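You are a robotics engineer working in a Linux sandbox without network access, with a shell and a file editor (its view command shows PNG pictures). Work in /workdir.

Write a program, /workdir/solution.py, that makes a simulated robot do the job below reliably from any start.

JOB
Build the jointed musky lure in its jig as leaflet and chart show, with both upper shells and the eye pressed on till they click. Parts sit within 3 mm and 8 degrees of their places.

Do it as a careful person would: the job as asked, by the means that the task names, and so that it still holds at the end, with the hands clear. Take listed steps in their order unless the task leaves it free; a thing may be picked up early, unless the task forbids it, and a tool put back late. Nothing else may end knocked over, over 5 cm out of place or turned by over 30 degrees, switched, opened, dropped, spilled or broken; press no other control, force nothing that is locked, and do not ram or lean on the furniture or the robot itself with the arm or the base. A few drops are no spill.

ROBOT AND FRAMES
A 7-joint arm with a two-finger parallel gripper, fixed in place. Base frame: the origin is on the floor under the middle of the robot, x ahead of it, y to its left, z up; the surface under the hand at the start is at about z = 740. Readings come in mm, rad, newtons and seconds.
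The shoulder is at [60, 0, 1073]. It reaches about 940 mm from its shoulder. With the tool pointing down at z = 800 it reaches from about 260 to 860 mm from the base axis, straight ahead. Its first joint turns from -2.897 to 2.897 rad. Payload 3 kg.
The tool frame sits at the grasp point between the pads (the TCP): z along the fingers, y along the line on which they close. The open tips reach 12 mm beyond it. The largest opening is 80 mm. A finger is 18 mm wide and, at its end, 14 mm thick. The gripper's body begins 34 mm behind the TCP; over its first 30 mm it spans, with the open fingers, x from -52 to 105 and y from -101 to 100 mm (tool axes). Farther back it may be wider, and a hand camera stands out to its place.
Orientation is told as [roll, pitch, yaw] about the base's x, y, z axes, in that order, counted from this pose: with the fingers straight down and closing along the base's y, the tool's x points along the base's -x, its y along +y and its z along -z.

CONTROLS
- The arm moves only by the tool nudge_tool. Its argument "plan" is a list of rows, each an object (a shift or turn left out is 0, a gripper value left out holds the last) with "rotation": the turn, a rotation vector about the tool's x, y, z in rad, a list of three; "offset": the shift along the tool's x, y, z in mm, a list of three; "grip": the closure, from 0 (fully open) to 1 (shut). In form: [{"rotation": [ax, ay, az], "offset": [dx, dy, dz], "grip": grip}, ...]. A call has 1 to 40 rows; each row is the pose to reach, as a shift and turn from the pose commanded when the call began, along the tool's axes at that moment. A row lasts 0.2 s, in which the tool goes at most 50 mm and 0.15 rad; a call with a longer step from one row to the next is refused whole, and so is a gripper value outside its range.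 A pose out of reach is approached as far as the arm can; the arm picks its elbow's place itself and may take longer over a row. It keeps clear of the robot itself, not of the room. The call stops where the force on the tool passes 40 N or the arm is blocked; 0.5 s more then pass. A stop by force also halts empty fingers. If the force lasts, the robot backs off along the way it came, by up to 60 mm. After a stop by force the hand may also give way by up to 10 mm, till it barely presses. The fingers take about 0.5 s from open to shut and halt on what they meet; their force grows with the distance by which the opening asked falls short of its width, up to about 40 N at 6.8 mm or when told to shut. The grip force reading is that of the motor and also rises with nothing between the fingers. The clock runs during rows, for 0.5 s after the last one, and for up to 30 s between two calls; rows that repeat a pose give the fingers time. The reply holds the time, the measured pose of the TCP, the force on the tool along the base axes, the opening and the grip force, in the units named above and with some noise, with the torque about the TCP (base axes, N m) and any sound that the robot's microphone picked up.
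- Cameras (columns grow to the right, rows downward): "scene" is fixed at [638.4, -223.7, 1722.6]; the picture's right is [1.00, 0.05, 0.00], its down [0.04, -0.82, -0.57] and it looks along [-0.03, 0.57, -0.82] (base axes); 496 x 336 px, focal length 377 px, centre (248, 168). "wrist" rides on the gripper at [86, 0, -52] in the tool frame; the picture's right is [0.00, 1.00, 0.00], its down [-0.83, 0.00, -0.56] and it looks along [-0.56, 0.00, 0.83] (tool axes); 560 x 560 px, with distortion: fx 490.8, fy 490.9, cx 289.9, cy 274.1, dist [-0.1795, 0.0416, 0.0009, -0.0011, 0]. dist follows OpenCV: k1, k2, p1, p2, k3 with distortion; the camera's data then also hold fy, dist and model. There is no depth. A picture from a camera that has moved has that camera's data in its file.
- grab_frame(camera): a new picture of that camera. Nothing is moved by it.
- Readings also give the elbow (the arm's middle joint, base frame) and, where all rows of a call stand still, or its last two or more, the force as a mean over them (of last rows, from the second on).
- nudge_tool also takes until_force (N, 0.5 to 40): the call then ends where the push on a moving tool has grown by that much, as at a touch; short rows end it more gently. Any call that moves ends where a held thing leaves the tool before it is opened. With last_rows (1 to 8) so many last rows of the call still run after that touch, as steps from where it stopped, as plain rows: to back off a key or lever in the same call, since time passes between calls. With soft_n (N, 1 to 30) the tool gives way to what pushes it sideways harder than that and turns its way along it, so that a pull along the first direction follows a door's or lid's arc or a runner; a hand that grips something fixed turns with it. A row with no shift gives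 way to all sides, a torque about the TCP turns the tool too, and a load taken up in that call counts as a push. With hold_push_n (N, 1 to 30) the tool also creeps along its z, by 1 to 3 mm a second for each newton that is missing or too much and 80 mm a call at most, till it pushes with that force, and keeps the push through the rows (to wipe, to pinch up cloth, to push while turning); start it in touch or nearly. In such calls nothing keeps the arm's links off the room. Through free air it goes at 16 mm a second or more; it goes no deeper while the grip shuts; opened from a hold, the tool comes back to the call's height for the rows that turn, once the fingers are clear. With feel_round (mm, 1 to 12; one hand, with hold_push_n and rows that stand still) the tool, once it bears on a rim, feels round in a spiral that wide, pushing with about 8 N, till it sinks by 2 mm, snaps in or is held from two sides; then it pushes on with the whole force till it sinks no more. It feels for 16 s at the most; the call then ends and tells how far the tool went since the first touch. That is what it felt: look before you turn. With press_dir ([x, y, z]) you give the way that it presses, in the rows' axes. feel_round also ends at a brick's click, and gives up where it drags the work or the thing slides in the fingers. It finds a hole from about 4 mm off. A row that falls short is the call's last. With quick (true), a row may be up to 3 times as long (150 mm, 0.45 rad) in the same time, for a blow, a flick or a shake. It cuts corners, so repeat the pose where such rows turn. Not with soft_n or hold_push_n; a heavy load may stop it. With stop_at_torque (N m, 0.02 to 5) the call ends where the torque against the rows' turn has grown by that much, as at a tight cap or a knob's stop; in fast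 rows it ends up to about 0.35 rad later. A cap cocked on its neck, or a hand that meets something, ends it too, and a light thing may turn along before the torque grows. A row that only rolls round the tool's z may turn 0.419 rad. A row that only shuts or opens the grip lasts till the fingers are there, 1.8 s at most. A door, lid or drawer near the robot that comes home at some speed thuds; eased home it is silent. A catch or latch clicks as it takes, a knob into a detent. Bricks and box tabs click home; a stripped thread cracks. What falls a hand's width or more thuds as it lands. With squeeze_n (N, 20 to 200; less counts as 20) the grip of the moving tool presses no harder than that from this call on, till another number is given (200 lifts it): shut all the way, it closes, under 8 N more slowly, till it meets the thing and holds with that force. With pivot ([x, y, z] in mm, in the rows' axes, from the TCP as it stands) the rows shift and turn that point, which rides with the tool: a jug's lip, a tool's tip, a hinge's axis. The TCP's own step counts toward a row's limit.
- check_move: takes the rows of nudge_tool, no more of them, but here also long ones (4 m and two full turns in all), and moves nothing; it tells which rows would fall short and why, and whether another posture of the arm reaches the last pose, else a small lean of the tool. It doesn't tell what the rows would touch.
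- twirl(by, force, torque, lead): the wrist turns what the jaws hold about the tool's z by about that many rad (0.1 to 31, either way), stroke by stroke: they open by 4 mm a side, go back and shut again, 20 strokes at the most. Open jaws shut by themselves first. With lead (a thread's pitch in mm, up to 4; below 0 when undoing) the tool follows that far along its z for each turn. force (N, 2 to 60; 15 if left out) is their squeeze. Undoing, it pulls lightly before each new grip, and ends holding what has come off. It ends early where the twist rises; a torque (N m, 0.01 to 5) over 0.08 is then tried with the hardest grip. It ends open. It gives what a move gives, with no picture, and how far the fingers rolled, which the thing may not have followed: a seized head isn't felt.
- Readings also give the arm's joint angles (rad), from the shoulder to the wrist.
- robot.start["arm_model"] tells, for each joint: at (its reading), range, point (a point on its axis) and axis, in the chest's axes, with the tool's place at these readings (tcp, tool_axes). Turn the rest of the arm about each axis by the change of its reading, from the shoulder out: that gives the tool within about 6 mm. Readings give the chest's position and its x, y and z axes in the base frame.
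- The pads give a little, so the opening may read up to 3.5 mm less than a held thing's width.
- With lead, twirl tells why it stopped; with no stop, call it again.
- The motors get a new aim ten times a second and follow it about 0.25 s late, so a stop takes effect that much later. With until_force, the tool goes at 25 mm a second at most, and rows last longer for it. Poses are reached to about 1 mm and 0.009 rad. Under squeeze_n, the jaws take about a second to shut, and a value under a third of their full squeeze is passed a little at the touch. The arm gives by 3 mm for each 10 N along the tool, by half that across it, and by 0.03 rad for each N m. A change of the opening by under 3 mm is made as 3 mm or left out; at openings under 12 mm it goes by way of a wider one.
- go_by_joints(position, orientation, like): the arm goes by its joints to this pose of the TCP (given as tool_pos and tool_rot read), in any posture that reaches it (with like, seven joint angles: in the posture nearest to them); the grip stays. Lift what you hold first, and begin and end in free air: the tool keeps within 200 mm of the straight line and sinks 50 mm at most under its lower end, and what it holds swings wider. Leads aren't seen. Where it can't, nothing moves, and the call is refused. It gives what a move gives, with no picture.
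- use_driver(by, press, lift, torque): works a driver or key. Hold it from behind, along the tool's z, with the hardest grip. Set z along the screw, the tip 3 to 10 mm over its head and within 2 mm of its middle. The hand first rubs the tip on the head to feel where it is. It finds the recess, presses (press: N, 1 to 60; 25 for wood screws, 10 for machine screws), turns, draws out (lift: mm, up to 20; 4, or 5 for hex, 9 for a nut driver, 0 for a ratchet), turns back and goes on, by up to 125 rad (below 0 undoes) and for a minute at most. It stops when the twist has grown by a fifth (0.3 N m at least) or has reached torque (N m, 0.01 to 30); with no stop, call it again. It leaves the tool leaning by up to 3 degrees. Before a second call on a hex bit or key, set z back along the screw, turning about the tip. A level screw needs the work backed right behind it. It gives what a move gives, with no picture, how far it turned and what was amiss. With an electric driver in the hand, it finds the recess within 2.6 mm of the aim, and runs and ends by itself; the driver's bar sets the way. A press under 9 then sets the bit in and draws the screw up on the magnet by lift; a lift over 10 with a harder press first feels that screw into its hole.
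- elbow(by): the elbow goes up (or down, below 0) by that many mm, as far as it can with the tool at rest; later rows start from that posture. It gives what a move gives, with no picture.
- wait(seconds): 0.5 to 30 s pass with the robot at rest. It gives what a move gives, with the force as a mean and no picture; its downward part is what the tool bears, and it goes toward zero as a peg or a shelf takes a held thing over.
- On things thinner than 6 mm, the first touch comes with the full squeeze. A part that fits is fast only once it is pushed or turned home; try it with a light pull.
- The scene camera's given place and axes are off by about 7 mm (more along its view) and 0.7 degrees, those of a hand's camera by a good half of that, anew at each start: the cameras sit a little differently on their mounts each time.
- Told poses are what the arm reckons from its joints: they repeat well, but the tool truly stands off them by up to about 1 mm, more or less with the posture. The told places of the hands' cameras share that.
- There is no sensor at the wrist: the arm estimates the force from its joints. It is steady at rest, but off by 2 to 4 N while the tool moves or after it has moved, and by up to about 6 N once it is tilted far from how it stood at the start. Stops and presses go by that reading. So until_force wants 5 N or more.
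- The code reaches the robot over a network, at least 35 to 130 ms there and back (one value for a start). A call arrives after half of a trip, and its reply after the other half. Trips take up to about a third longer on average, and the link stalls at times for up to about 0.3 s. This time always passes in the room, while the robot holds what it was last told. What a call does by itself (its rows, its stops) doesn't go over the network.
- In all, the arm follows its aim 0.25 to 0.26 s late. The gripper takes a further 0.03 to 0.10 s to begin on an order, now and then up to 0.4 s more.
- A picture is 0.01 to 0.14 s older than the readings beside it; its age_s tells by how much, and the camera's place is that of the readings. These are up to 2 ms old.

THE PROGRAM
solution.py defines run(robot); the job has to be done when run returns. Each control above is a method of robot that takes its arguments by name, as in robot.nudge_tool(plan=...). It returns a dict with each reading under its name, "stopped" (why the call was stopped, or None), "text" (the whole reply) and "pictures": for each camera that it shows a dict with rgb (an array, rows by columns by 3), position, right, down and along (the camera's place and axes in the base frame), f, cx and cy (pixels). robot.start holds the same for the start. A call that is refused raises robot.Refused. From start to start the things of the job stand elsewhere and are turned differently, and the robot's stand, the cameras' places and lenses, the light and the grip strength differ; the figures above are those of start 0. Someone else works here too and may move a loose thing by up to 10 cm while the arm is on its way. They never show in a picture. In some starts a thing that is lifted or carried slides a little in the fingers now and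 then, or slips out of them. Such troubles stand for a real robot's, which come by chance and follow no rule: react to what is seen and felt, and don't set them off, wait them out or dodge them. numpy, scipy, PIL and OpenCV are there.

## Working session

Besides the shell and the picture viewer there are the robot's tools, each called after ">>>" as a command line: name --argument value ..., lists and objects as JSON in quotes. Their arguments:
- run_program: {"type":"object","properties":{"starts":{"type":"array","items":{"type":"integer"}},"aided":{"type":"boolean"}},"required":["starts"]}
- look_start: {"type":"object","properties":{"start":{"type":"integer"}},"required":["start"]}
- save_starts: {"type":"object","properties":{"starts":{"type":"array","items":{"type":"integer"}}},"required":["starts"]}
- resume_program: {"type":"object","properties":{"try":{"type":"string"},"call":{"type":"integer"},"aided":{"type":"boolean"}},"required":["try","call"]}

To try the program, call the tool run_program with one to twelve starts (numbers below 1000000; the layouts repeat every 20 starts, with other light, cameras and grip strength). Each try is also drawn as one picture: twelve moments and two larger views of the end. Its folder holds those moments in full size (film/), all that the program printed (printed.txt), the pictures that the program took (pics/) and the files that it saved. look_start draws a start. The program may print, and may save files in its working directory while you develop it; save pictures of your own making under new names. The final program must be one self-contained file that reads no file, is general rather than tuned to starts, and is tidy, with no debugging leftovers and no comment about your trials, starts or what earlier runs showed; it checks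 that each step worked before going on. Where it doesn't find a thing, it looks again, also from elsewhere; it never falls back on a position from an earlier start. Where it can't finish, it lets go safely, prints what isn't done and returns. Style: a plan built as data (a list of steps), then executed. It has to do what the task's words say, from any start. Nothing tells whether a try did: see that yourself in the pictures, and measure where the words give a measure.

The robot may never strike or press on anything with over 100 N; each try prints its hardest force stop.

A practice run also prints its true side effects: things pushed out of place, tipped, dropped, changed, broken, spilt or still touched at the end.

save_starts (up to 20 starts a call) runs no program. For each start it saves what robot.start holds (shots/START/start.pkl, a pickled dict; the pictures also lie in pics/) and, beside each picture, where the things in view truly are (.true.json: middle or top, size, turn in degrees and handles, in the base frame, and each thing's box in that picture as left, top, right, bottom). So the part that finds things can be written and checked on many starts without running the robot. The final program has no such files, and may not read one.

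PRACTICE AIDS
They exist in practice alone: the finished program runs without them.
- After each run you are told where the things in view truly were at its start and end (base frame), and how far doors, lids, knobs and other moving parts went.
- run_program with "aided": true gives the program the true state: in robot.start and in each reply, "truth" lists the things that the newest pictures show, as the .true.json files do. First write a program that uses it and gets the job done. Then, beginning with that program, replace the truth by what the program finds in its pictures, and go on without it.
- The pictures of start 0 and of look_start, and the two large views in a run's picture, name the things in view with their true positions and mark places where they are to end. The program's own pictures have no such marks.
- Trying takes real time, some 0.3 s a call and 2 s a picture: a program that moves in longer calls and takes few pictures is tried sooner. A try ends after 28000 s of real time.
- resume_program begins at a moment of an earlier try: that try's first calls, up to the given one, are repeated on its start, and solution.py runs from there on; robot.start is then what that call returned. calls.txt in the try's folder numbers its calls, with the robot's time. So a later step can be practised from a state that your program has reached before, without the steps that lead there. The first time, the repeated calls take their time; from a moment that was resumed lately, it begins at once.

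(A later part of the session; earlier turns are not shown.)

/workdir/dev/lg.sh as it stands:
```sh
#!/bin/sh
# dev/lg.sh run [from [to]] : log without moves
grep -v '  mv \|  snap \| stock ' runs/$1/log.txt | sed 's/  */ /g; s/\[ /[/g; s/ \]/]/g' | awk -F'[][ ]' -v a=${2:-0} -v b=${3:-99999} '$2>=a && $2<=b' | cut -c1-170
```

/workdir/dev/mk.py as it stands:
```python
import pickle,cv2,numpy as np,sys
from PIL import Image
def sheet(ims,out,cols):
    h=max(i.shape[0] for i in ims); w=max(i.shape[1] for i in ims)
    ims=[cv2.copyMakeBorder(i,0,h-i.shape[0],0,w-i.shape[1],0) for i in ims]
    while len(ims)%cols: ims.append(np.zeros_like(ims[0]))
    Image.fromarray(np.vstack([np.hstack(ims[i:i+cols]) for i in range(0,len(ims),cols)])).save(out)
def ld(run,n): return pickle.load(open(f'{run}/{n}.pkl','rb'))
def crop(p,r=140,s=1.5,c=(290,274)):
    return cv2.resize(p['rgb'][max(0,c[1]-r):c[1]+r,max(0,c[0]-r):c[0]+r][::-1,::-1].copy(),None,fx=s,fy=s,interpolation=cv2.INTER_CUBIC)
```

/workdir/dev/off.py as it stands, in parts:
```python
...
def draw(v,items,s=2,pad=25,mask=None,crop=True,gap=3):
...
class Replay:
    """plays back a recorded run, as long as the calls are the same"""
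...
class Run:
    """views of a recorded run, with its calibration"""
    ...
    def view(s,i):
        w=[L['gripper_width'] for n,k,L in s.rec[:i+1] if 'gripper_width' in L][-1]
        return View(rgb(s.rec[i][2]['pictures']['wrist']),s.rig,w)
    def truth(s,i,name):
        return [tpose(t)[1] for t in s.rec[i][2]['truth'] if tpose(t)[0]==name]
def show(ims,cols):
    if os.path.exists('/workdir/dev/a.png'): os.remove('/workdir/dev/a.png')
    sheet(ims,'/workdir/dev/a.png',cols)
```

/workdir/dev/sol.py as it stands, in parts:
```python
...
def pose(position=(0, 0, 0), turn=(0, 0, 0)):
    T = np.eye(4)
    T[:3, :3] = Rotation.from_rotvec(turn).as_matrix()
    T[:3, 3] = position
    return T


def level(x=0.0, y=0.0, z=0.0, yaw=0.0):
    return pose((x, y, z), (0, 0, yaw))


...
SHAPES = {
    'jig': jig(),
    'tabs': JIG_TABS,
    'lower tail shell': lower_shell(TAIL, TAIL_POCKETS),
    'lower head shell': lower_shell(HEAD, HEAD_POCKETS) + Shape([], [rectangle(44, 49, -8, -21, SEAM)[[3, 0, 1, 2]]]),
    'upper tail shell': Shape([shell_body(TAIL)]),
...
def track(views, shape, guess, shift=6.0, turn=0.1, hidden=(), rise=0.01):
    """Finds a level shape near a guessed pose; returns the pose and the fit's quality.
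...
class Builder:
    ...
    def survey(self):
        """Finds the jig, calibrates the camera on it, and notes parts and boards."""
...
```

>>> run_program --starts '[3,4,5,6,7,8,9,10,11,12,13,14]' --aided true

```text
start 3: the program ran to its end; ended at 494 s after 301 calls; force stops 0; side effects: none; picture: runs/013_start3/film.png
truly, at the start (base frame, mm): lower head shell middle [306.0, 426.0, 749.0], turned -15.0 degrees; lower tail shell middle [230.0, 650.0, 749.0], turned -150.0 degrees; wire hanger middle [333.0, 623.0, 748.0], turned -42.0 degrees; wire hanger middle [361.0, 822.0, 748.0], turned 75.0 degrees; wire hanger middle [340.0, 735.0, 748.0], turned -70.0 degrees; joint link middle [299.0, 794.0, 748.0], turned -116.0 degrees; large ballast slug middle [424.0, 288.0, 748.0], turned -20.0 degrees; small ballast slug middle [607.0, 137.0, 748.0], turned 3.0 degrees; diving lip middle [719.0, 433.0, 763.0], turned -17.0 degrees; upper head shell middle [829.0, 259.0, 751.0], turned -56.0 degrees; upper tail shell middle [725.0, 176.0, 749.0], turned -56.0 degrees
truly, at the end (base frame, mm): lower head shell middle [567.0, 387.0, 761.0], turned -44.0 degrees; lower tail shell middle [461.0, 493.0, 761.0], turned -44.0 degrees; wire hanger middle [442.0, 489.0, 769.0], turned -133.0 degrees; wire hanger middle [562.0, 360.0, 769.0], turned -136.0 degrees; joint link middle [502.0, 453.0, 769.0], turned 134.0 degrees; diving lip middle [575.0, 330.0, 770.0], turned -44.0 degrees; upper head shell middle [567.0, 387.0, 781.0], turned -45.0 degrees; upper tail shell middle [461.0, 493.0, 779.0], turned -45.0 degrees; slotted block middle [717.0, 429.0, 747.0], turned -17.0 degrees
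The lure is built.

start 4: the program ran to its end; ended at 364 s after 198 calls; force stops 0; side effects: none; picture: runs/013_start4/film.png
truly, at the start (base frame, mm): lower head shell middle [229.0, 414.0, 749.0], turned -29.0 degrees; lower tail shell middle [396.0, 672.0, 749.0], turned 18.0 degrees; wire hanger middle [284.0, 789.0, 748.0], turned 140.0 degrees; wire hanger middle [376.0, 391.0, 748.0], turned 119.0 degrees; wire hanger middle [477.0, 612.0, 748.0], turned -112.0 degrees; wire hanger middle [220.0, 822.0, 748.0], turned 76.0 degrees; joint link middle [294.0, 697.0, 748.0], turned 156.0 degrees; large ballast slug middle [579.0, 577.0, 748.0], turned -93.0 degrees; small ballast slug middle [702.0, 306.0, 748.0], turned -56.0 degrees; rattle chamber middle [757.0, 383.0, 748.0], turned 31.0 degrees; diving lip middle [718.0, 456.0, 763.0], turned -33.0 degrees; upper head shell middle [690.0, 207.0, 751.0], turned 126.0 degrees; upper tail shell middle [662.0, 98.0, 749.0], turned 122.0 degrees; glass eye middle [761.0, 245.0, 745.0], turned 25.0 degrees
truly, at the end (base frame, mm): lower head shell middle [568.0, 387.0, 761.0], turned -46.0 degrees; lower tail shell middle [461.0, 494.0, 761.0], turned -45.0 degrees; wire hanger middle [284.0, 789.0, 748.0], turned 140.0 degrees; wire hanger middle [376.0, 391.0, 748.0], turned 119.0 degrees; wire hanger middle [477.0, 612.0, 748.0], turned -112.0 degrees; wire hanger middle [220.0, 822.0, 748.0], turned 76.0 degrees; joint link middle [502.0, 454.0, 769.0], turned 135.0 degrees; large ballast slug middle [504.0, 369.0, 762.0], turned -98.0 degrees; small ballast slug middle [469.0, 481.0, 769.0], turned 19.0 degrees; rattle chamber middle [540.0, 424.0, 769.0], turned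 -14.0 degrees; diving lip middle [718.0, 456.0, 763.0], turned -33.0 degrees; upper head shell middle [690.0, 207.0, 751.0], turned 126.0 degrees; upper tail shell middle [662.0, 98.0, 749.0], turned 122.0 degrees; slotted block middle [716.0, 452.0, 747.0], turned -33.0 degrees
Trying again: the lower head shell has slid in the fingers.
Trying again: the move was stopped.
Trying again: the large slug has slid in the fingers.
Trying again: the move was stopped.
Stopped: it found no way there; nothing moved. Not done: large slug, wire hanger, wire hanger, wire hanger, wire hanger, diving lip, upper tail shell, upper head shell, glass eye.

start 5: the program ran to its end; ended at 602 s after 322 calls; force stops 0; side effects: none; picture: runs/013_start5/film.png
truly, at the start (base frame, mm): lower head shell middle [313.0, 383.0, 749.0], turned -105.0 degrees; lower tail shell middle [237.0, 660.0, 749.0], turned -69.0 degrees; joint link middle [156.0, 554.0, 748.0], turned -70.0 degrees; large ballast slug middle [518.0, 159.0, 748.0], turned -105.0 degrees; small ballast slug middle [478.0, 264.0, 748.0], turned -132.0 degrees; rattle chamber middle [456.0, 356.0, 748.0], turned -133.0 degrees; diving lip middle [624.0, 468.0, 763.0], turned -43.0 degrees; upper head shell middle [836.0, 272.0, 751.0], turned -31.0 degrees; upper tail shell middle [507.0, 602.0, 749.0], turned 111.0 degrees; glass eye middle [586.0, 565.0, 745.0], turned -131.0 degrees
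truly, at the end (base frame, mm): lower head shell middle [497.0, 457.0, 761.0], turned -45.0 degrees; lower tail shell middle [390.0, 565.0, 761.0], turned -44.0 degrees; wire hanger middle [493.0, 430.0, 769.0], turned -134.0 degrees; wire hanger middle [369.0, 559.0, 769.0], turned -134.0 degrees; wire hanger middle [355.0, 597.0, 769.0], turned 137.0 degrees; wire hanger middle [556.0, 400.0, 769.0], turned -46.0 degrees; joint link middle [431.0, 524.0, 769.0], turned 134.0 degrees; large ballast slug middle [483.0, 463.0, 769.0], turned -73.0 degrees; small ballast slug middle [398.0, 554.0, 769.0], turned -71.0 degrees; rattle chamber middle [469.0, 493.0, 769.0], turned -102.0 degrees; diving lip middle [506.0, 400.0, 770.0], turned -44.0 degrees; upper head shell middle [836.0, 272.0, 751.0], turned -31.0 degrees; upper tail shell middle [507.0, 602.0, 749.0], turned 111.0 degrees; glass eye middle [586.0, 565.0, 745.0], turned -131.0 degrees; slotted block middle [621.0, 464.0, 747.0], turned -43.0 degrees
Trying again: the wire hanger has slid in the fingers.
Trying again: the wire hanger has slid in the fingers.
Trying again: the diving lip has slid in the fingers.
Trying again: the diving lip does not sit in its place.
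Trying again: the diving lip is not in the fingers.
Trying again: the diving lip is not in the fingers.
Trying again: the diving lip is not in the fingers.
Trying again: the diving lip is not in the fingers.
Trying again: the diving lip is not in the fingers.
Trying again: the diving lip is not in the fingers.
Stopped: the diving lip could not be set in. Not done: diving lip, upper tail shell, upper head shell, glass eye.

start 6: the program did not end by itself; ended at 38 s after 22 calls; force stops 0; side effects: none; picture: runs/013_start6/film.png
truly, at the start (base frame, mm): lower head shell middle [218.0, 437.0, 749.0], turned 104.0 degrees; lower tail shell middle [226.0, 645.0, 749.0], turned 108.0 degrees; wire hanger middle [304.0, 681.0, 748.0], turned 12.0 degrees; wire hanger middle [296.0, 503.0, 748.0], turned 138.0 degrees; wire hanger middle [406.0, 660.0, 748.0], turned -27.0 degrees; wire hanger middle [336.0, 786.0, 748.0], turned -72.0 degrees; joint link middle [526.0, 619.0, 748.0], turned -118.0 degrees; large ballast slug middle [745.0, 281.0, 748.0], turned 101.0 degrees; small ballast slug middle [489.0, 580.0, 748.0], turned -149.0 degrees; rattle chamber middle [730.0, 323.0, 748.0], turned 45.0 degrees; diving lip middle [659.0, 466.0, 763.0], turned -75.0 degrees; upper head shell middle [565.0, 111.0, 751.0], turned 174.0 degrees; upper tail shell middle [773.0, 80.0, 749.0], turned 31.0 degrees; glass eye middle [838.0, 174.0, 745.0], turned -87.0 degrees
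truly, at the end (base frame, mm): lower head shell middle [218.0, 437.0, 749.0], turned 104.0 degrees; lower tail shell middle [226.0, 645.0, 749.0], turned 108.0 degrees; wire hanger middle [304.0, 681.0, 748.0], turned 12.0 degrees; wire hanger middle [296.0, 503.0, 748.0], turned 138.0 degrees; wire hanger middle [406.0, 660.0, 748.0], turned -27.0 degrees; wire hanger middle [336.0, 786.0, 748.0], turned -72.0 degrees; joint link middle [526.0, 619.0, 748.0], turned -118.0 degrees; large ballast slug middle [745.0, 281.0, 748.0], turned 101.0 degrees; small ballast slug middle [489.0, 580.0, 748.0], turned -149.0 degrees; rattle chamber middle [730.0, 323.0, 748.0], turned 45.0 degrees; diving lip middle [659.0, 466.0, 763.0], turned -75.0 degrees; upper head shell middle [565.0, 111.0, 751.0], turned 174.0 degrees; upper tail shell middle [773.0, 80.0, 749.0], turned 31.0 degrees; slotted block middle [654.0, 465.0, 747.0], turned -75.0 degrees; leaflet middle [537.0, 831.0, 873.0], turned -49.0 degrees; lure chart middle [894.0, 512.0, 873.0], turned -33.0 degrees

start 7: the program ran to its end; ended at 542 s after 296 calls; force stops 0; side effects: none; picture: runs/013_start7/film.png
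truly, at the start (base frame, mm): lower head shell middle [186.0, 701.0, 749.0], turned -45.0 degrees; lower tail shell middle [88.0, 664.0, 749.0], turned -25.0 degrees; joint link middle [458.0, 647.0, 748.0], turned 82.0 degrees; large ballast slug middle [357.0, 450.0, 748.0], turned -21.0 degrees; small ballast slug middle [633.0, 355.0, 748.0], turned -178.0 degrees; rattle chamber middle [689.0, 328.0, 748.0], turned -34.0 degrees; diving lip middle [589.0, 572.0, 763.0], turned -61.0 degrees; upper head shell middle [490.0, 266.0, 751.0], turned 127.0 degrees; upper tail shell middle [758.0, 227.0, 749.0], turned 113.0 degrees; glass eye middle [525.0, 591.0, 745.0], turned -79.0 degrees; slotted block middle [585.0, 570.0, 747.0], turned -61.0 degrees
truly, at the end (base frame, mm): lower head shell middle [497.0, 458.0, 761.0], turned -45.0 degrees; lower tail shell middle [390.0, 565.0, 761.0], turned -45.0 degrees; wire hanger middle [555.0, 399.0, 769.0], turned -45.0 degrees; wire hanger middle [371.0, 560.0, 769.0], turned -133.0 degrees; wire hanger middle [491.0, 431.0, 769.0], turned -134.0 degrees; joint link middle [431.0, 525.0, 769.0], turned -46.0 degrees; large ballast slug middle [482.0, 463.0, 769.0], turned -21.0 degrees; small ballast slug middle [398.0, 554.0, 769.0], turned -134.0 degrees; rattle chamber middle [468.0, 494.0, 769.0], turned -5.0 degrees; diving lip middle [505.0, 401.0, 770.0], turned -45.0 degrees; upper head shell middle [490.0, 266.0, 751.0], turned 127.0 degrees; upper tail shell middle [758.0, 227.0, 749.0], turned 113.0 degrees; glass eye middle [525.0, 591.0, 745.0], turned -79.0 degrees; slotted block middle [585.0, 570.0, 747.0], turned -61.0 degrees
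Trying again: the diving lip does not sit in its place.
Trying again: the diving lip is not in the fingers.
Trying again: the diving lip is not in the fingers.
Trying again: the diving lip is not in the fingers.
Trying again: the diving lip is not in the fingers.
Trying again: the diving lip is not in the fingers.
Trying again: the diving lip is not in the fingers.
Trying again: the diving lip is not in the fingers.
Stopped: the diving lip could not be set in. Not done: diving lip, upper tail shell, upper head shell, glass eye.

start 8: the program ran to its end; ended at 514 s after 266 calls; force stops 0; side effects: none; picture: runs/013_start8/film.png
truly, at the start (base frame, mm): lower head shell middle [278.0, 808.0, 749.0], turned -43.0 degrees; lower tail shell middle [417.0, 713.0, 749.0], turned -41.0 degrees; wire hanger middle [261.0, 373.0, 748.0], turned 158.0 degrees; joint link middle [684.0, 476.0, 748.0], turned 135.0 degrees; large ballast slug middle [510.0, 639.0, 748.0], turned 153.0 degrees; small ballast slug middle [552.0, 234.0, 748.0], turned 112.0 degrees; rattle chamber middle [750.0, 242.0, 748.0], turned 83.0 degrees; diving lip middle [712.0, 376.0, 763.0], turned -47.0 degrees; upper head shell middle [656.0, 97.0, 751.0], turned 94.0 degrees; upper tail shell middle [852.0, 151.0, 749.0], turned 172.0 degrees; glass eye middle [814.0, 370.0, 745.0], turned -62.0 degrees; slotted block middle [708.0, 372.0, 747.0], turned -47.0 degrees
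truly, at the end (base frame, mm): lower head shell middle [568.0, 387.0, 761.0], turned -45.0 degrees; lower tail shell middle [461.0, 493.0, 761.0], turned -45.0 degrees; wire hanger middle [426.0, 528.0, 769.0], turned 133.0 degrees; wire hanger middle [440.0, 490.0, 769.0], turned -137.0 degrees; wire hanger middle [564.0, 359.0, 769.0], turned -133.0 degrees; joint link middle [502.0, 453.0, 769.0], turned 136.0 degrees; diving lip middle [577.0, 330.0, 770.0], turned -43.0 degrees; upper head shell middle [568.0, 387.0, 781.0], turned -45.0 degrees; upper tail shell middle [461.0, 494.0, 779.0], turned -45.0 degrees; glass eye middle [605.0, 351.0, 793.0], turned -32.0 degrees; slotted block middle [708.0, 372.0, 747.0], turned -47.0 degrees
The lure is built.

start 9: the program did not end by itself; ended at 35 s after 22 calls; force stops 0; side effects: none; picture: runs/013_start9/film.png
truly, at the start (base frame, mm): lower head shell middle [207.0, 690.0, 749.0], turned -53.0 degrees; lower tail shell middle [99.0, 568.0, 749.0], turned 71.0 degrees; wire hanger middle [196.0, 802.0, 748.0], turned 134.0 degrees; wire hanger middle [401.0, 678.0, 748.0], turned -135.0 degrees; wire hanger middle [522.0, 633.0, 748.0], turned -112.0 degrees; wire hanger middle [307.0, 749.0, 748.0], turned 90.0 degrees; joint link middle [356.0, 404.0, 748.0], turned 41.0 degrees; large ballast slug middle [570.0, 568.0, 748.0], turned -88.0 degrees; rattle chamber middle [551.0, 492.0, 748.0], turned -166.0 degrees; diving lip middle [644.0, 422.0, 763.0], turned -13.0 degrees; upper head shell middle [511.0, 145.0, 751.0], turned 109.0 degrees; upper tail shell middle [773.0, 158.0, 749.0], turned 20.0 degrees
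truly, at the end (base frame, mm): lower head shell middle [207.0, 690.0, 749.0], turned -53.0 degrees; lower tail shell middle [99.0, 568.0, 749.0], turned 71.0 degrees; wire hanger middle [196.0, 802.0, 748.0], turned 134.0 degrees; wire hanger middle [401.0, 678.0, 748.0], turned -135.0 degrees; wire hanger middle [522.0, 633.0, 748.0], turned -112.0 degrees; wire hanger middle [307.0, 749.0, 748.0], turned 90.0 degrees; joint link middle [356.0, 404.0, 748.0], turned 41.0 degrees; large ballast slug middle [570.0, 568.0, 748.0], turned -88.0 degrees; rattle chamber middle [551.0, 492.0, 748.0], turned -166.0 degrees; upper head shell middle [511.0, 145.0, 751.0], turned 109.0 degrees; upper tail shell middle [773.0, 158.0, 749.0], turned 20.0 degrees; slotted block middle [643.0, 417.0, 747.0], turned -13.0 degrees; leaflet middle [540.0, 886.0, 873.0], turned -33.0 degrees; lure chart middle [860.0, 561.0, 873.0], turned -46.0 degrees

start 10: the program ran to its end; ended at 567 s after 307 calls; force stops 1, the hardest at 40 N; side effects: none; picture: runs/013_start10/film.png
truly, at the start (base frame, mm): lower head shell middle [292.0, 605.0, 749.0], turned -45.0 degrees; lower tail shell middle [308.0, 783.0, 749.0], turned -111.0 degrees; wire hanger middle [456.0, 265.0, 748.0], turned 61.0 degrees; wire hanger middle [215.0, 709.0, 748.0], turned 123.0 degrees; wire hanger middle [474.0, 661.0, 748.0], turned -32.0 degrees; wire hanger middle [283.0, 518.0, 748.0], turned -107.0 degrees; joint link middle [485.0, 582.0, 748.0], turned -167.0 degrees; large ballast slug middle [672.0, 466.0, 748.0], turned 130.0 degrees; small ballast slug middle [770.0, 327.0, 748.0], turned 83.0 degrees; rattle chamber middle [517.0, 240.0, 748.0], turned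 -10.0 degrees; diving lip middle [766.0, 423.0, 763.0], turned -23.0 degrees; upper head shell middle [855.0, 213.0, 751.0], turned 141.0 degrees; upper tail shell middle [650.0, 143.0, 749.0], turned 69.0 degrees; glass eye middle [786.0, 128.0, 745.0], turned 162.0 degrees
truly, at the end (base frame, mm): lower head shell middle [603.0, 352.0, 761.0], turned -45.0 degrees; lower tail shell middle [496.0, 458.0, 761.0], turned -44.0 degrees; wire hanger middle [662.0, 294.0, 769.0], turned -46.0 degrees; wire hanger middle [599.0, 324.0, 769.0], turned -133.0 degrees; wire hanger middle [477.0, 453.0, 769.0], turned -133.0 degrees; wire hanger middle [461.0, 490.0, 769.0], turned 137.0 degrees; joint link middle [538.0, 419.0, 769.0], turned 135.0 degrees; large ballast slug middle [589.0, 358.0, 769.0], turned 129.0 degrees; small ballast slug middle [504.0, 447.0, 769.0], turned 142.0 degrees; rattle chamber middle [574.0, 387.0, 769.0], turned 19.0 degrees; diving lip middle [612.0, 295.0, 770.0], turned -45.0 degrees; upper head shell middle [781.0, 35.0, 751.0], turned 141.0 degrees; upper tail shell middle [650.0, 143.0, 749.0], turned 69.0 degrees; glass eye middle [759.0, 180.0, 745.0], turned 163.0 degrees; slotted block middle [764.0, 418.0, 747.0], turned -23.0 degrees
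Trying again: the wire hanger has slid in the fingers.
Trying again: the diving lip does not sit in its place.
Stopped: the diving lip could not be set in. Not done: diving lip, upper tail shell, upper head shell, glass eye.

start 11: the program ran to its end; ended at 104 s after 53 calls; force stops 0; side effects: none; picture: runs/013_start11/film.png
truly, at the start (base frame, mm): lower head shell middle [282.0, 710.0, 749.0], turned 166.0 degrees; lower tail shell middle [199.0, 424.0, 749.0], turned -110.0 degrees; wire hanger middle [418.0, 259.0, 748.0], turned -119.0 degrees; wire hanger middle [588.0, 463.0, 748.0], turned 85.0 degrees; wire hanger middle [346.0, 366.0, 748.0], turned -165.0 degrees; wire hanger middle [355.0, 441.0, 748.0], turned -178.0 degrees; joint link middle [500.0, 597.0, 748.0], turned 123.0 degrees; large ballast slug middle [532.0, 247.0, 748.0], turned -28.0 degrees; small ballast slug middle [724.0, 472.0, 748.0], turned 112.0 degrees; rattle chamber middle [571.0, 534.0, 748.0], turned 176.0 degrees; diving lip middle [664.0, 445.0, 763.0], turned -30.0 degrees; upper head shell middle [805.0, 271.0, 751.0], turned -35.0 degrees; upper tail shell middle [638.0, 59.0, 749.0], turned 5.0 degrees; glass eye middle [875.0, 163.0, 745.0], turned -164.0 degrees; slotted block middle [661.0, 441.0, 747.0], turned -30.0 degrees
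truly, at the end (base frame, mm): lower head shell middle [606.0, 249.0, 756.0], turned -23.0 degrees; lower tail shell middle [461.0, 494.0, 761.0], turned -45.0 degrees; wire hanger middle [418.0, 259.0, 748.0], turned -119.0 degrees; wire hanger middle [588.0, 463.0, 748.0], turned 85.0 degrees; wire hanger middle [346.0, 366.0, 748.0], turned -165.0 degrees; wire hanger middle [355.0, 441.0, 748.0], turned -178.0 degrees; joint link middle [500.0, 597.0, 748.0], turned 123.0 degrees; large ballast slug middle [530.0, 245.0, 748.0], turned -28.0 degrees; small ballast slug middle [724.0, 472.0, 748.0], turned 112.0 degrees; rattle chamber middle [571.0, 534.0, 748.0], turned 176.0 degrees; diving lip middle [664.0, 445.0, 763.0], turned -30.0 degrees; upper head shell middle [805.0, 271.0, 751.0], turned -35.0 degrees; upper tail shell middle [638.0, 59.0, 749.0], turned 5.0 degrees; glass eye middle [875.0, 163.0, 745.0], turned -164.0 degrees; slotted block middle [661.0, 441.0, 747.0], turned -30.0 degrees
Trying again: the lower head shell has slid in the fingers.
Stopped: the move was stopped. Not done: lower head shell, joint link, rattle chamber, small slug, large slug, wire hanger, wire hanger, wire hanger, wire hanger, diving lip, upper tail shell, upper head shell, glass eye.

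start 12: the program ran to its end; ended at 536 s after 265 calls; force stops 0; side effects: none; picture: runs/013_start12/film.png
truly, at the start (base frame, mm): lower head shell middle [242.0, 570.0, 749.0], turned 45.0 degrees; lower tail shell middle [380.0, 623.0, 749.0], turned -47.0 degrees; wire hanger middle [380.0, 531.0, 748.0], turned -18.0 degrees; joint link middle [515.0, 610.0, 748.0], turned 154.0 degrees; large ballast slug middle [421.0, 379.0, 748.0], turned 123.0 degrees; small ballast slug middle [830.0, 309.0, 748.0], turned 46.0 degrees; rattle chamber middle [615.0, 472.0, 748.0], turned 118.0 degrees; diving lip middle [754.0, 322.0, 763.0], turned -68.0 degrees; upper head shell middle [805.0, 101.0, 751.0], turned 178.0 degrees; upper tail shell middle [577.0, 228.0, 749.0], turned 131.0 degrees; glass eye middle [744.0, 200.0, 745.0], turned -147.0 degrees; slotted block middle [749.0, 320.0, 747.0], turned -68.0 degrees
truly, at the end (base frame, mm): lower head shell middle [603.0, 352.0, 761.0], turned -45.0 degrees; lower tail shell middle [495.0, 458.0, 761.0], turned -45.0 degrees; wire hanger middle [598.0, 324.0, 769.0], turned -138.0 degrees; wire hanger middle [461.0, 492.0, 769.0], turned 136.0 degrees; wire hanger middle [476.0, 454.0, 769.0], turned -135.0 degrees; joint link middle [537.0, 418.0, 769.0], turned 136.0 degrees; diving lip middle [610.0, 293.0, 770.0], turned -45.0 degrees; upper head shell middle [603.0, 352.0, 781.0], turned -45.0 degrees; upper tail shell middle [495.0, 458.0, 779.0], turned -45.0 degrees; glass eye middle [639.0, 315.0, 793.0], turned -130.0 degrees; slotted block middle [749.0, 320.0, 747.0], turned -68.0 degrees
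Trying again: the diving lip does not sit in its place.
The lure is built.

start 13: the program ran to its end; ended at 505 s after 289 calls; force stops 0; side effects: none; picture: runs/013_start13/film.png
truly, at the start (base frame, mm): lower head shell middle [392.0, 248.0, 749.0], turned -168.0 degrees; lower tail shell middle [344.0, 684.0, 749.0], turned 140.0 degrees; wire hanger middle [394.0, 568.0, 748.0], turned 99.0 degrees; wire hanger middle [561.0, 528.0, 748.0], turned 2.0 degrees; joint link middle [561.0, 599.0, 748.0], turned 135.0 degrees; large ballast slug middle [694.0, 215.0, 748.0], turned 74.0 degrees; small ballast slug middle [842.0, 60.0, 748.0], turned 30.0 degrees; rattle chamber middle [570.0, 267.0, 748.0], turned 127.0 degrees; diving lip middle [745.0, 427.0, 763.0], turned -8.0 degrees; upper head shell middle [661.0, 57.0, 751.0], turned 141.0 degrees; upper tail shell middle [751.0, 129.0, 749.0], turned 43.0 degrees; glass eye middle [582.0, 209.0, 745.0], turned -134.0 degrees
truly, at the end (base frame, mm): lower head shell middle [603.0, 352.0, 761.0], turned -45.0 degrees; lower tail shell middle [496.0, 458.0, 761.0], turned -45.0 degrees; wire hanger middle [477.0, 454.0, 769.0], turned -135.0 degrees; wire hanger middle [462.0, 491.0, 769.0], turned 136.0 degrees; wire hanger middle [597.0, 324.0, 769.0], turned -136.0 degrees; joint link middle [538.0, 418.0, 769.0], turned 135.0 degrees; large ballast slug middle [589.0, 357.0, 769.0], turned 89.0 degrees; small ballast slug middle [505.0, 446.0, 769.0], turned 106.0 degrees; rattle chamber middle [575.0, 388.0, 769.0], turned -159.0 degrees; diving lip middle [745.0, 427.0, 763.0], turned -8.0 degrees; upper head shell middle [661.0, 57.0, 751.0], turned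 141.0 degrees; upper tail shell middle [751.0, 129.0, 749.0], turned 43.0 degrees; glass eye middle [582.0, 209.0, 745.0], turned -134.0 degrees; slotted block middle [744.0, 422.0, 747.0], turned -8.0 degrees
Trying again: the move was stopped.
Trying again: the wire hanger has slid in the fingers.
Trying again: the move was stopped.
Trying again: the wire hanger has slid in the fingers.
Trying again: there is no room to take the wire hanger.
Trying again: there is no room to take the wire hanger.
Trying again: there is no room to take the wire hanger.
Trying again: there is no room to take the wire hanger.
Trying again: there is no room to take the wire hanger.
Trying again: there is no room to take the wire hanger.
Trying again: there is no room to take the wire hanger.
Trying again: there is no room to take the wire hanger.
Stopped: the wire hanger could not be set in. Not done: wire hanger, diving lip, upper tail shell, upper head shell, glass eye.

start 14: the program did not end by itself; ended at 39 s after 22 calls; force stops 0; side effects: none; picture: runs/013_start14/film.png
truly, at the start (base frame, mm): lower head shell middle [268.0, 620.0, 749.0], turned -44.0 degrees; lower tail shell middle [331.0, 807.0, 749.0], turned -90.0 degrees; wire hanger middle [260.0, 453.0, 748.0], turned -72.0 degrees; wire hanger middle [512.0, 615.0, 748.0], turned -76.0 degrees; wire hanger middle [257.0, 746.0, 748.0], turned -169.0 degrees; wire hanger middle [385.0, 632.0, 748.0], turned 48.0 degrees; joint link middle [365.0, 311.0, 748.0], turned 29.0 degrees; large ballast slug middle [444.0, 255.0, 748.0], turned -152.0 degrees; small ballast slug middle [710.0, 229.0, 748.0], turned 81.0 degrees; rattle chamber middle [661.0, 165.0, 748.0], turned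 -142.0 degrees; diving lip middle [658.0, 441.0, 763.0], turned -29.0 degrees; upper head shell middle [507.0, 148.0, 751.0], turned 162.0 degrees; upper tail shell middle [843.0, 147.0, 749.0], turned -81.0 degrees; glass eye middle [671.0, 27.0, 745.0], turned 138.0 degrees
truly, at the end (base frame, mm): lower head shell middle [268.0, 620.0, 749.0], turned -44.0 degrees; lower tail shell middle [331.0, 807.0, 749.0], turned -90.0 degrees; wire hanger middle [260.0, 453.0, 748.0], turned -72.0 degrees; wire hanger middle [512.0, 615.0, 748.0], turned -76.0 degrees; wire hanger middle [257.0, 746.0, 748.0], turned -169.0 degrees; wire hanger middle [385.0, 632.0, 748.0], turned 48.0 degrees; joint link middle [365.0, 311.0, 748.0], turned 29.0 degrees; large ballast slug middle [444.0, 255.0, 748.0], turned -152.0 degrees; rattle chamber middle [661.0, 165.0, 748.0], turned -142.0 degrees; upper head shell middle [507.0, 148.0, 751.0], turned 162.0 degrees; slotted block middle [655.0, 436.0, 747.0], turned -29.0 degrees; lure chart middle [902.0, 491.0, 873.0], turned -41.0 degrees; leaflet middle [583.0, 837.0, 873.0], turned -52.0 degrees
```

```bash
cd /workdir; cat runs/013_start6/printed.txt | tail -20 | cut -c1-200; tail -3 runs/013_start6/log.txt | cut -c1-600; tail -2 runs/013_start6/calls.txt | cut -c1-200; for s in 5 7 10 12 3 8; do echo "== $s"; dev/lg.sh 013_start$s | awk '/===== diving lip/{f=1} /===== upper tail/{f=0} f' | grep -v choose | head -14; done
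```

```text
[21 38s]     mv [483.8 461.3 888.8] err [-0.6  1.5 -0.2] F [-0.4, 1.3, 0.7] w 79.9 q 0.88 -2.67
[22 38s]     snap [ 1.3 -1.  -0.2]
[22 38s] calibrated 0.85 [492.23 462.61] -44.94 [-2.19 -0.27 11.23] [ 0.43 -0.1  -0.71] [ 86.37   0.05 -52.14] [ 0.56 -0.7   0.25]
21 37.9 s nudge_tool
22 37.9 s grab_frame
== 5
[190 357s] ===== diving lip
[192 361s] look block with lip 0.48 moved [0.42 0.44] -0.26 | true [-0.9 0.2] dz -0.0 dyaw -0 tilt 0
[194 365s] look block with lip 0.6 moved [0.3 0.14] 0.23 | true [-0.6 0.4] dz -0.0 dyaw 0 tilt 0
[198 372s] shut 3.2 4.0 0.67 [-0.63 -0. -0.41] -0.0 | true [0.2 0.6] dz -0.0 dyaw -0 tilt 1
[201 377s] in hand 0.81 0.67 [3.09 0. -0.] -0.0 | true [-2.6 -0.6] dz 4.3 dyaw -0 tilt 3
[201 377s] TROUBLE the diving lip has slid in the fingers
[208 394s] look diving lip 0.46 moved [-1.63 -1.53] 0.01 | true [-1.2 0.1] dz -0.0 dyaw -0 tilt 0
[210 399s] look diving lip 0.75 moved [-0.76 -0.82] 0.1 | true [-1.9 -0.7] dz -0.0 dyaw 0 tilt 0
[214 404s] shut 3.1 4.0 0.69 [-0.63 -0. -0.01] -0.0 | true [-1.2 -0.1] dz -0.0 dyaw -0 tilt 1
[217 409s] in hand 0.65 0.69 [-1.44 -0. 0.] -0.0 | true [0.6 1.2] dz 0.1 dyaw 0 tilt 1
[217 409s] refit lower head shell 0.8 [0.24 -0.24] -0.08 | true [-0.9 1.2] dz 0.0 dyaw 0 tilt 0
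[219 415s] proud -0.15
[223 422s] refit lower head shell 0.85 [0.13 -0.92] 0.24 | true [-0.7 1.2] dz 0.0 dyaw 1 tilt 0
[223 422s] check diving lip 0.46 [1.62 -3.6] 2.95 | true [-1. -1.6] dz 0.0 dyaw 2 tilt 6
== 7
[174 317s] ===== diving lip
[176 320s] look block with lip 0.53 moved [0.59 0.1] -0.26 | true [-0.5 -1.1] dz -0.0 dyaw -0 tilt 0
[178 325s] look block with lip 0.64 moved [-0.51 0.68] 0.38 | true [-1. -0.4] dz -0.0 dyaw 0 tilt 0
[182 330s] shut 3.0 4.0 0.82 [-1.47 -0. 0.35] 0.0 | true [0.1 0.1] dz -1.0 dyaw 0 tilt 0
[185 335s] in hand 0.82 0.82 [-0.1 -0. 0.] 0.0 | true [-0.6 0.2] dz -1.0 dyaw -0 tilt 0
[185 335s] refit lower head shell 0.86 [-0.71 -0.02] -0.15 | true [-1.8 -0.9] dz -0.0 dyaw -0 tilt 0
[187 342s] proud -0.59
[191 349s] refit lower head shell 0.86 [0.77 0.21] 0.11 | true [-1. -0.7] dz -0.0 dyaw -0 tilt 0
[191 349s] check diving lip 0.56 [-0.12 -2.58] -0.14 | true [-1.6 -1.7] dz -0.0 dyaw -1 tilt 0
[193 354s] refit lower head shell 0.81 [0.49 -0.23] -0.21 | true [-0.5 -0.9] dz -0.0 dyaw -0 tilt 0
[193 354s] check diving lip 0.69 [-0.81 -3.02] -0.12 | true [-2.1 -1.8] dz -0.0 dyaw -1 tilt 0
[193 354s] TROUBLE the diving lip does not sit in its place
[212 387s] look block with lip 0.45 moved [-8.29 -4.62] 179.87 | true [74.7 165.2] dz -7.0 dyaw 164 tilt 0
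[214 392s] look block with lip 0.5 moved [0.78 0.89] 0.19 | true [75.5 166.1] dz -7.0 dyaw 164 tilt 0
== 10
[176 319s] ===== diving lip
[178 324s] look block with lip 0.48 moved [0.83 0.47] -1.14 | true [-0.3 -0.8] dz -0.0 dyaw 0 tilt 0
[180 329s] look block with lip 0.52 moved [-0.55 -0.35] 0.39 | true [-0.8 -1.1] dz -0.0 dyaw 1 tilt 0
[184 334s] shut 3.3 4.0 0.69 [-0.93 -0. 0.15] 0.0 | true [-0.8 -0.3] dz -0.0 dyaw 0 tilt 0
[187 340s] in hand 0.86 0.69 [-0.1 -0. 0.03] 0.0 | true [0.1 -0.5] dz -0.5 dyaw -0 tilt 0
[187 340s] refit lower head shell 0.85 [-0.35 -0.38] -0.0 | true [-0.1 -0.8] dz -0.0 dyaw -0 tilt 0
[189 346s] proud 0.24
[193 354s] refit lower head shell 0.87 [0.1 0.25] 0.08 | true [0. -0.5] dz -0.0 dyaw -0 tilt 0
[193 354s] check diving lip 0.55 [0.59 -2.74] 0.22 | true [-1.1 -2.1] dz -0.0 dyaw 0 tilt 0
[195 359s] refit lower head shell 0.88 [-0.21 -0.92] 0.09 | true [-0.2 -1.4] dz -0.0 dyaw -0 tilt 0
[195 359s] check diving lip 0.68 [-0.49 -3.04] -0.31 | true [-2.2 -2.5] dz -0.0 dyaw -0 tilt 0
[195 359s] TROUBLE the diving lip does not sit in its place
[214 394s] look block with lip 0.34 moved [-3.45 -8.25] 179.87 | true [149.9 118.2] dz -7.0 dyaw -158 tilt 0
[218 406s] look block with lip 0.34 moved [0.01 0.92] -0.04 | true [153.4 127.7] dz -7.0 dyaw 22 tilt 0
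== 12
[176 358s] ===== diving lip
[178 362s] look block with lip 0.45 moved [0.33 0.26] -0.71 | true [0.1 0.5] dz -0.0 dyaw -1 tilt 0
[180 367s] look block with lip 0.59 moved [0.36 0.51] 0.66 | true [0.5 1.] dz -0.0 dyaw -0 tilt 0
[184 372s] shut 3.2 4.0 0.64 [-0.7 0. -0.86] 0.0 | true [0.5 1.4] dz -0.0 dyaw -0 tilt 0
[187 376s] in hand 0.64 0.64 [-0.13 -0. -0.] 0.0 | true [0.2 1.] dz -0.2 dyaw 0 tilt 0
[187 376s] refit lower head shell 0.82 [-0.56 -0.31] 0.14 | true [-0.4 1.] dz 0.0 dyaw 1 tilt 0
[189 381s] proud 7.88
[191 400s] proud -0.12
[196 408s] refit lower head shell 0.86 [-0.59 0.77] 0.95 | true [0. 0.8] dz 0.0 dyaw 0 tilt 0
[196 408s] check diving lip 0.46 [-1.53 -4.35] -2.17 | true [-0.1 -0.3] dz 0.0 dyaw 0 tilt 0
[198 413s] refit lower head shell 0.86 [-0.06 -0.5] 0.19 | true [-0. 0.3] dz 0.0 dyaw 1 tilt 0
[198 413s] check diving lip 0.6 [-2.63 -3.77] -0.19 | true [-0.4 0.4] dz 0.0 dyaw 0 tilt 0
[198 413s] TROUBLE the diving lip does not sit in its place
[203 422s] look diving lip 0.57 moved [-0.25 -0.97] -0.01 | true [-0.6 -0.6] dz 0.0 dyaw 0 tilt 0
== 3
[221 361s] ===== diving lip
[223 364s] look block with lip 0.51 moved [0.56 -0.92] -0.29 | true [-0.4 1.2] dz -0.0 dyaw 0 tilt 0
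[225 369s] look block with lip 0.69 moved [-0.13 0.74] 0.04 | true [-0.6 2.] dz -0.0 dyaw 0 tilt 0
[229 373s] shut 3.1 4.0 0.86 [-0.58 -0. -0.89] -0.0 | true [0.4 1.9] dz -0.0 dyaw 1 tilt 1
[232 377s] in hand 0.77 0.86 [-0.02 0. 0.] -0.0 | true [-0. 1.6] dz 0.3 dyaw 0 tilt 0
[232 377s] refit lower head shell 0.86 [0.13 -0.09] -0.12 | true [-0.2 2.1] dz 0.0 dyaw -0 tilt 0
[234 381s] proud 7.64
[235 385s] proud -0.16
[240 393s] refit lower head shell 0.85 [0.23 -0.56] 0.13 | true [0. 1.5] dz 0.0 dyaw 0 tilt 0
[240 393s] check diving lip 0.54 [-0.02 -1.99] -0.55 | true [-0.8 -0.1] dz 0.0 dyaw 0 tilt 0
== 8
[185 358s] ===== diving lip
[187 362s] look block with lip 0.52 moved [0.55 -0.03] 0.2 | true [0.7 -0.] dz -0.0 dyaw -0 tilt 0
[189 366s] look block with lip 0.54 moved [-0.63 0.29] 0.64 | true [0. 0.3] dz -0.0 dyaw 0 tilt 0
[193 371s] shut 3.1 4.0 0.81 [-0.18 0. 1.] 0.0 | true [1.4 0.9] dz -0.0 dyaw -0 tilt 0
[196 376s] in hand 0.69 0.81 [-0.05 0. 0.] 0.0 | true [0.6 1.3] dz 0.6 dyaw 0 tilt 1
[196 376s] refit lower head shell 0.85 [-0.17 0.02] -0.1 | true [0.8 1.2] dz -0.0 dyaw 0 tilt 0
[198 380s] proud 7.81
[199 387s] proud 0.31
[204 396s] refit lower head shell 0.87 [-0.21 0.52] -0.33 | true [0.6 0.7] dz 0.0 dyaw -0 tilt 0
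[204 396s] check diving lip 0.56 [0.28 -1.68] 0.27 | true [-0.2 -0.9] dz 0.0 dyaw 0 tilt 0
```

```bash
cd /workdir && cat > dev/t21.py <<'E'
import sys; sys.path.insert(0,'/workdir/dev')
from off import *
import faulthandler; faulthandler.dump_traceback_later(100,exit=True)
t0=time.time(); b=Builder(Replay('runs/'+sys.argv[1])); b.survey(); print(time.time()-t0,[(t.name,t.pose[:2,3].round(),round(t.quality,2)) for t in b.loose])
E
timeout 200 python3 dev/t21.py 013_start6 2>&1 | tail -20 | cut -c1-900; grep -h calibrated runs/013*/log.txt
```

```text
6.507404804229736 [('upper tail shell', array([774.,  80.]), 0.89), ('lower head shell', array([219., 436.]), 0.86), ('lower tail shell', array([227., 645.]), 0.84), ('upper head shell', array([566., 111.]), 0.82), ('block with lip', array([659., 465.]), 0.71), ('joint link', array([527., 619.]), 0.79), ('wire hanger', array([306., 495.]), 0.68), ('wire hanger', array([395., 665.]), 0.75), ('wire hanger', array([292., 678.]), 0.75), ('wire hanger', array([332., 796.]), 0.79), ('glass eye', array([838., 174.]), 0.69), ('rattle chamber', array([730., 323.]), 0.86), ('large slug', array([746., 281.]), 0.85), ('small slug', array([490., 579.]), 0.84)]
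[22 36s] calibrated 0.86 [561.7  391.59] -45.03 [-2.82 -3.15  2.1 ] [-0.19  0.47  0.42] [ 86.38   0.03 -51.7 ] [-0.22 -0.54  0.64]
[22 36s] calibrated 0.83 [526.75 428.72] -45.02 [ 1.3  -2.92 -7.07] [-0.05 -0.22  0.04] [ 86.52   0.   -53.22] [-0.25  0.95 -0.69]
[22 36s] calibrated 0.83 [562.11 393.15] -45.01 [-3.74  1.59 12.5 ] [-0.1  -0.54  0.47] [ 86.39  -0.   -51.47] [-0.58  0.36  0.75]
[22 39s] calibrated 0.82 [560.78 392.62] -44.91 [ 2.86  1.71 -2.45] [ 0.06 -0.08 -0.14] [ 86.41   0.03 -51.88] [-0.78  0.04  0.37]
[22 38s] calibrated 0.87 [527.57 428.54] -44.95 [ 0.27  3.04 -1.29] [ 0.01 -0.21  0.07] [ 86.38   0.04 -52.  ] [0.95 0.04 0.4 ]
[22 35s] calibrated 0.89 [526.16 429.52] -44.93 [ 1.    6.99 -7.86] [-0.3  -0.07  0.29] [ 88.17  -0.02 -50.62] [-0.16  0.63  0.58]
[22 36s] calibrated 0.87 [526.28 428.67] -44.98 [ 0.69  0.92 -3.21] [-0.05  0.45  0.03] [ 86.41  -0.11 -52.83] [-0.11  0.64 -0.5 ]
[22 37s] calibrated 0.87 [454.9  499.18] -44.92 [-0.07 -2.27  1.87] [ 0.39 -0.24  0.1 ] [ 86.37  -0.02 -52.22] [-0.61 -0.36  0.08]
[22 38s] calibrated 0.85 [492.23 462.61] -44.94 [-2.19 -0.27 11.23] [ 0.43 -0.1  -0.71] [ 86.37   0.05 -52.14] [ 0.56 -0.7   0.25]
[22 41s] calibrated 0.9 [455.34 497.96] -45.04 [2.23 5.41 0.86] [-0.41  0.41  0.07] [ 87.26   0.09 -51.93] [-0.48 -0.45 -0.2 ]
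[22 35s] calibrated 0.86 [527.39 428.95] -44.95 [-3.24  2.47  5.68] [-0.02 -0.41  0.12] [ 86.31  -0.01 -52.75] [ 0.22  0.59 -0.42]
[22 35s] calibrated 0.79 [455.37 499.25] -45.03 [-1.4  -1.79  4.13] [-0.04  0.12 -0.12] [ 86.55   0.1  -52.45] [-0.29  0.89 -0.04]
```

```bash
cd /workdir && python3 - <<'E'
import sys; sys.path.insert(0,'dev')
from off import *
ims=[]
for run,ii in (('013_start7',(176,191,193)),('013_start10',(178,193,195))):
    r=Run(run)
    for k,i in enumerate(ii):
        v=r.view(i); T0=r.truth(i,'diving lip')[0]
        if k==0:
            T,q=track([v],SHAPES['block with lip'],T0,4,.05); it=[(SHAPES['block with lip'],T)]
        else:
            S=track([v],SHAPES['lower head shell'],r.truth(i,'lower head shell')[0],3,.02)[0]; it=[(SHAPES['diving lip'],S@level(46.5,-33))]
        ims.append(draw(v,it,s=3,pad=20,gap=4))
show(ims,3)
E
```

```text
(no output)
```

View /workdir/dev/a.png

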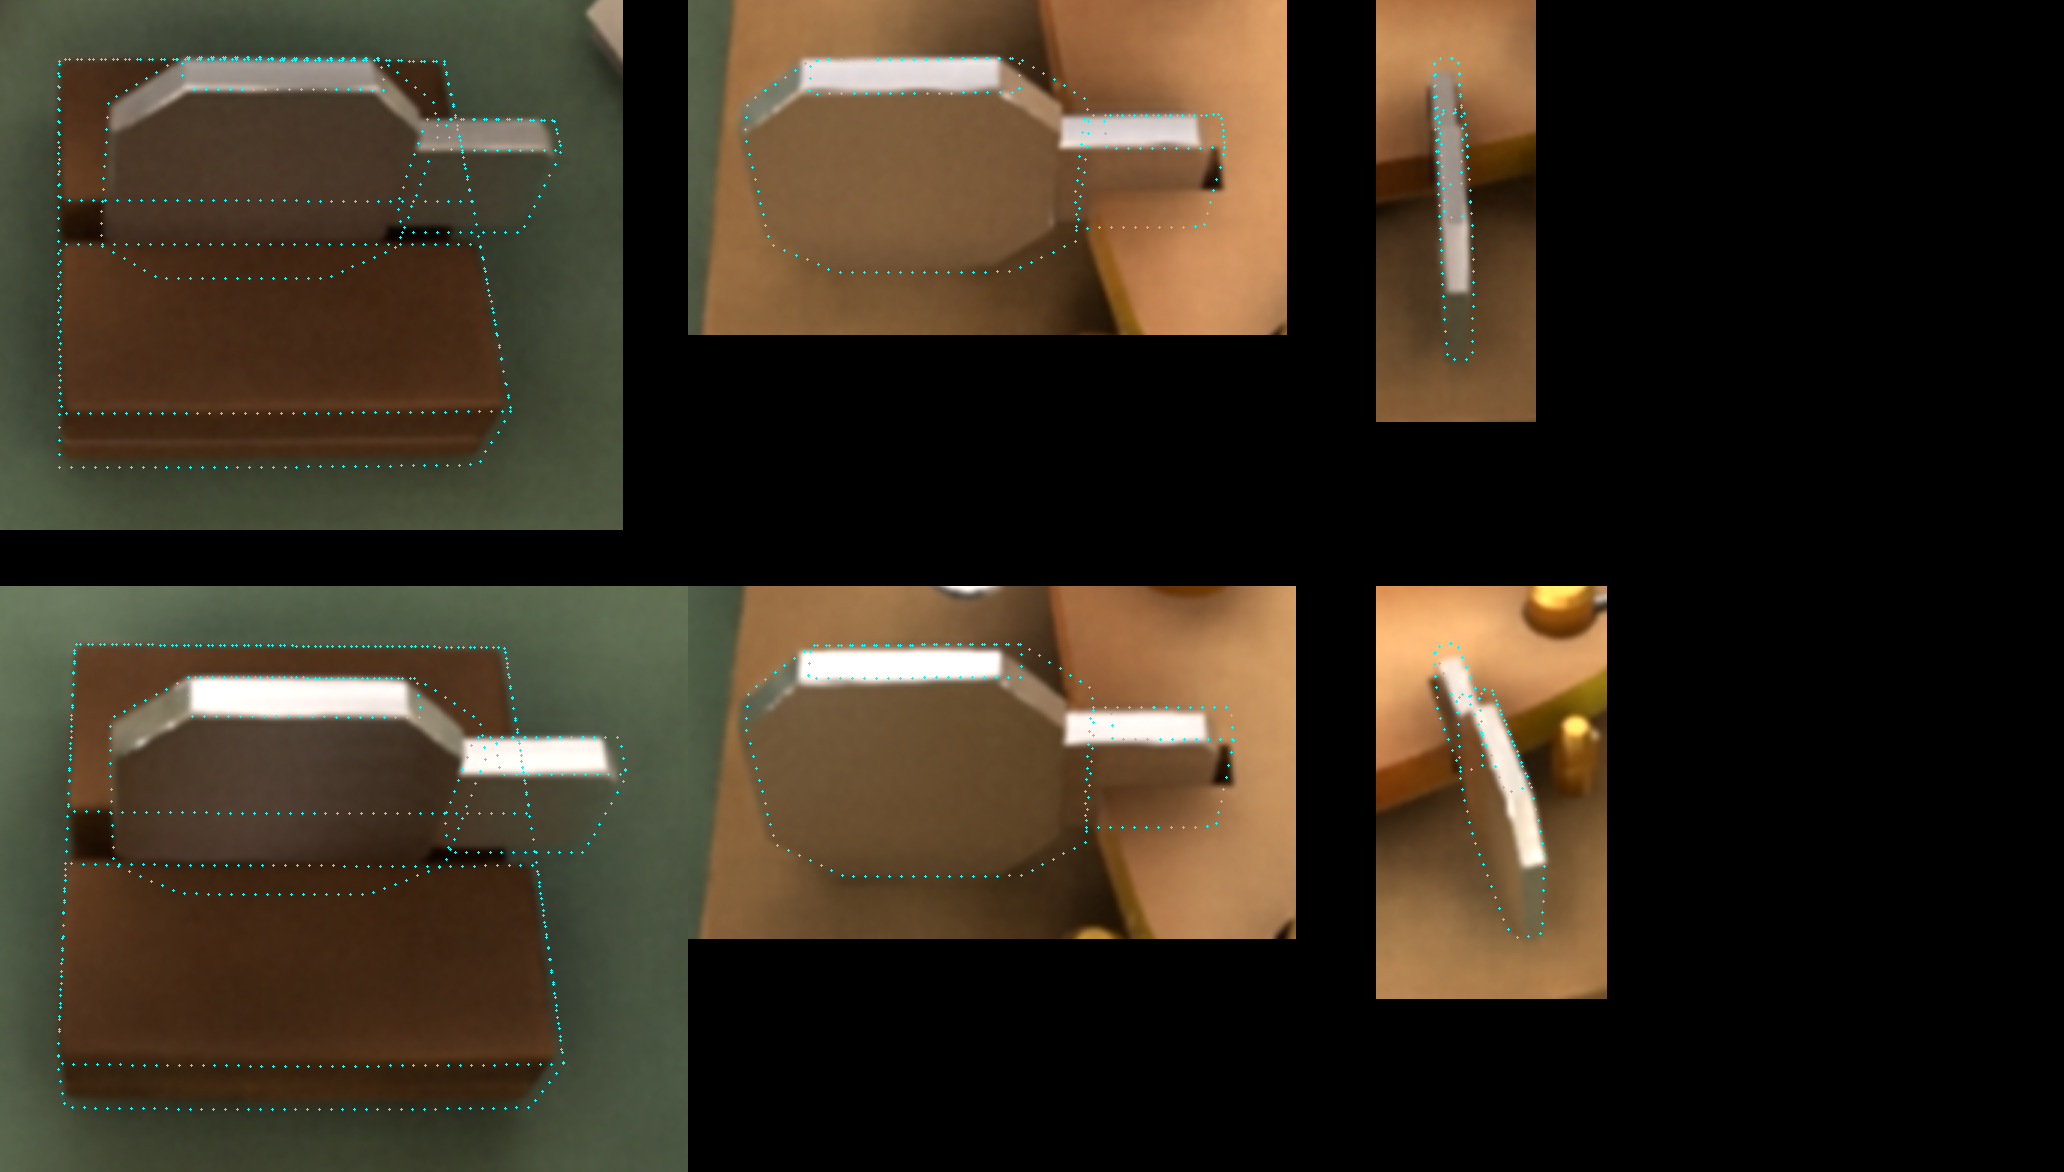

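```bash
cd /workdir && free -m; cat /sys/fs/cgroup/memory.max /sys/fs/cgroup/memory.events 2>/dev/null; nproc; cat > dev/t21.py <<'E'
import sys,resource,tracemalloc; sys.path.insert(0,'/workdir/dev')
from off import *
import sol
def wrapf(o,n):
    f=getattr(o,n)
    def g(*a,**k):
        tracemalloc.reset_peak(); t=time.time(); r=f(*a,**k); print(n,'peak MB',tracemalloc.get_traced_memory()[1]>>20,'now',tracemalloc.get_traced_memory()[0]>>20,'rss',resource.getrusage(0).ru_maxrss>>10,round(time.time()-t,1)); return r
    setattr(o,n,g)
for n in ('find_jig','find_big','find_small','find_walls'): wrapf(sol,n)
wrapf(sol.Chart,'__init__'); wrapf(sol.Builder,'calibrate')
tracemalloc.start()
b=Builder(Replay('runs/'+sys.argv[1])); b.survey(); print(b.chart.seen.shape)
E
python3 dev/t21.py 013_start6
```

```text
               total        used        free      shared  buff/cache   available
Mem:            3984         330        3464          13         413        3654
Swap:              0           0           0
2
__init__ peak MB 265 now 89 rss 437 1.0
find_jig peak MB 160 now 146 rss 437 0.5
calibrate peak MB 362 now 165 rss 489 1.4
__init__ peak MB 390 now 220 rss 585 0.9
find_big peak MB 386 now 363 rss 585 2.0
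find_small peak MB 375 now 363 rss 585 3.3
find_walls peak MB 427 now 364 rss 585 0.3
(1184, 1180)
```

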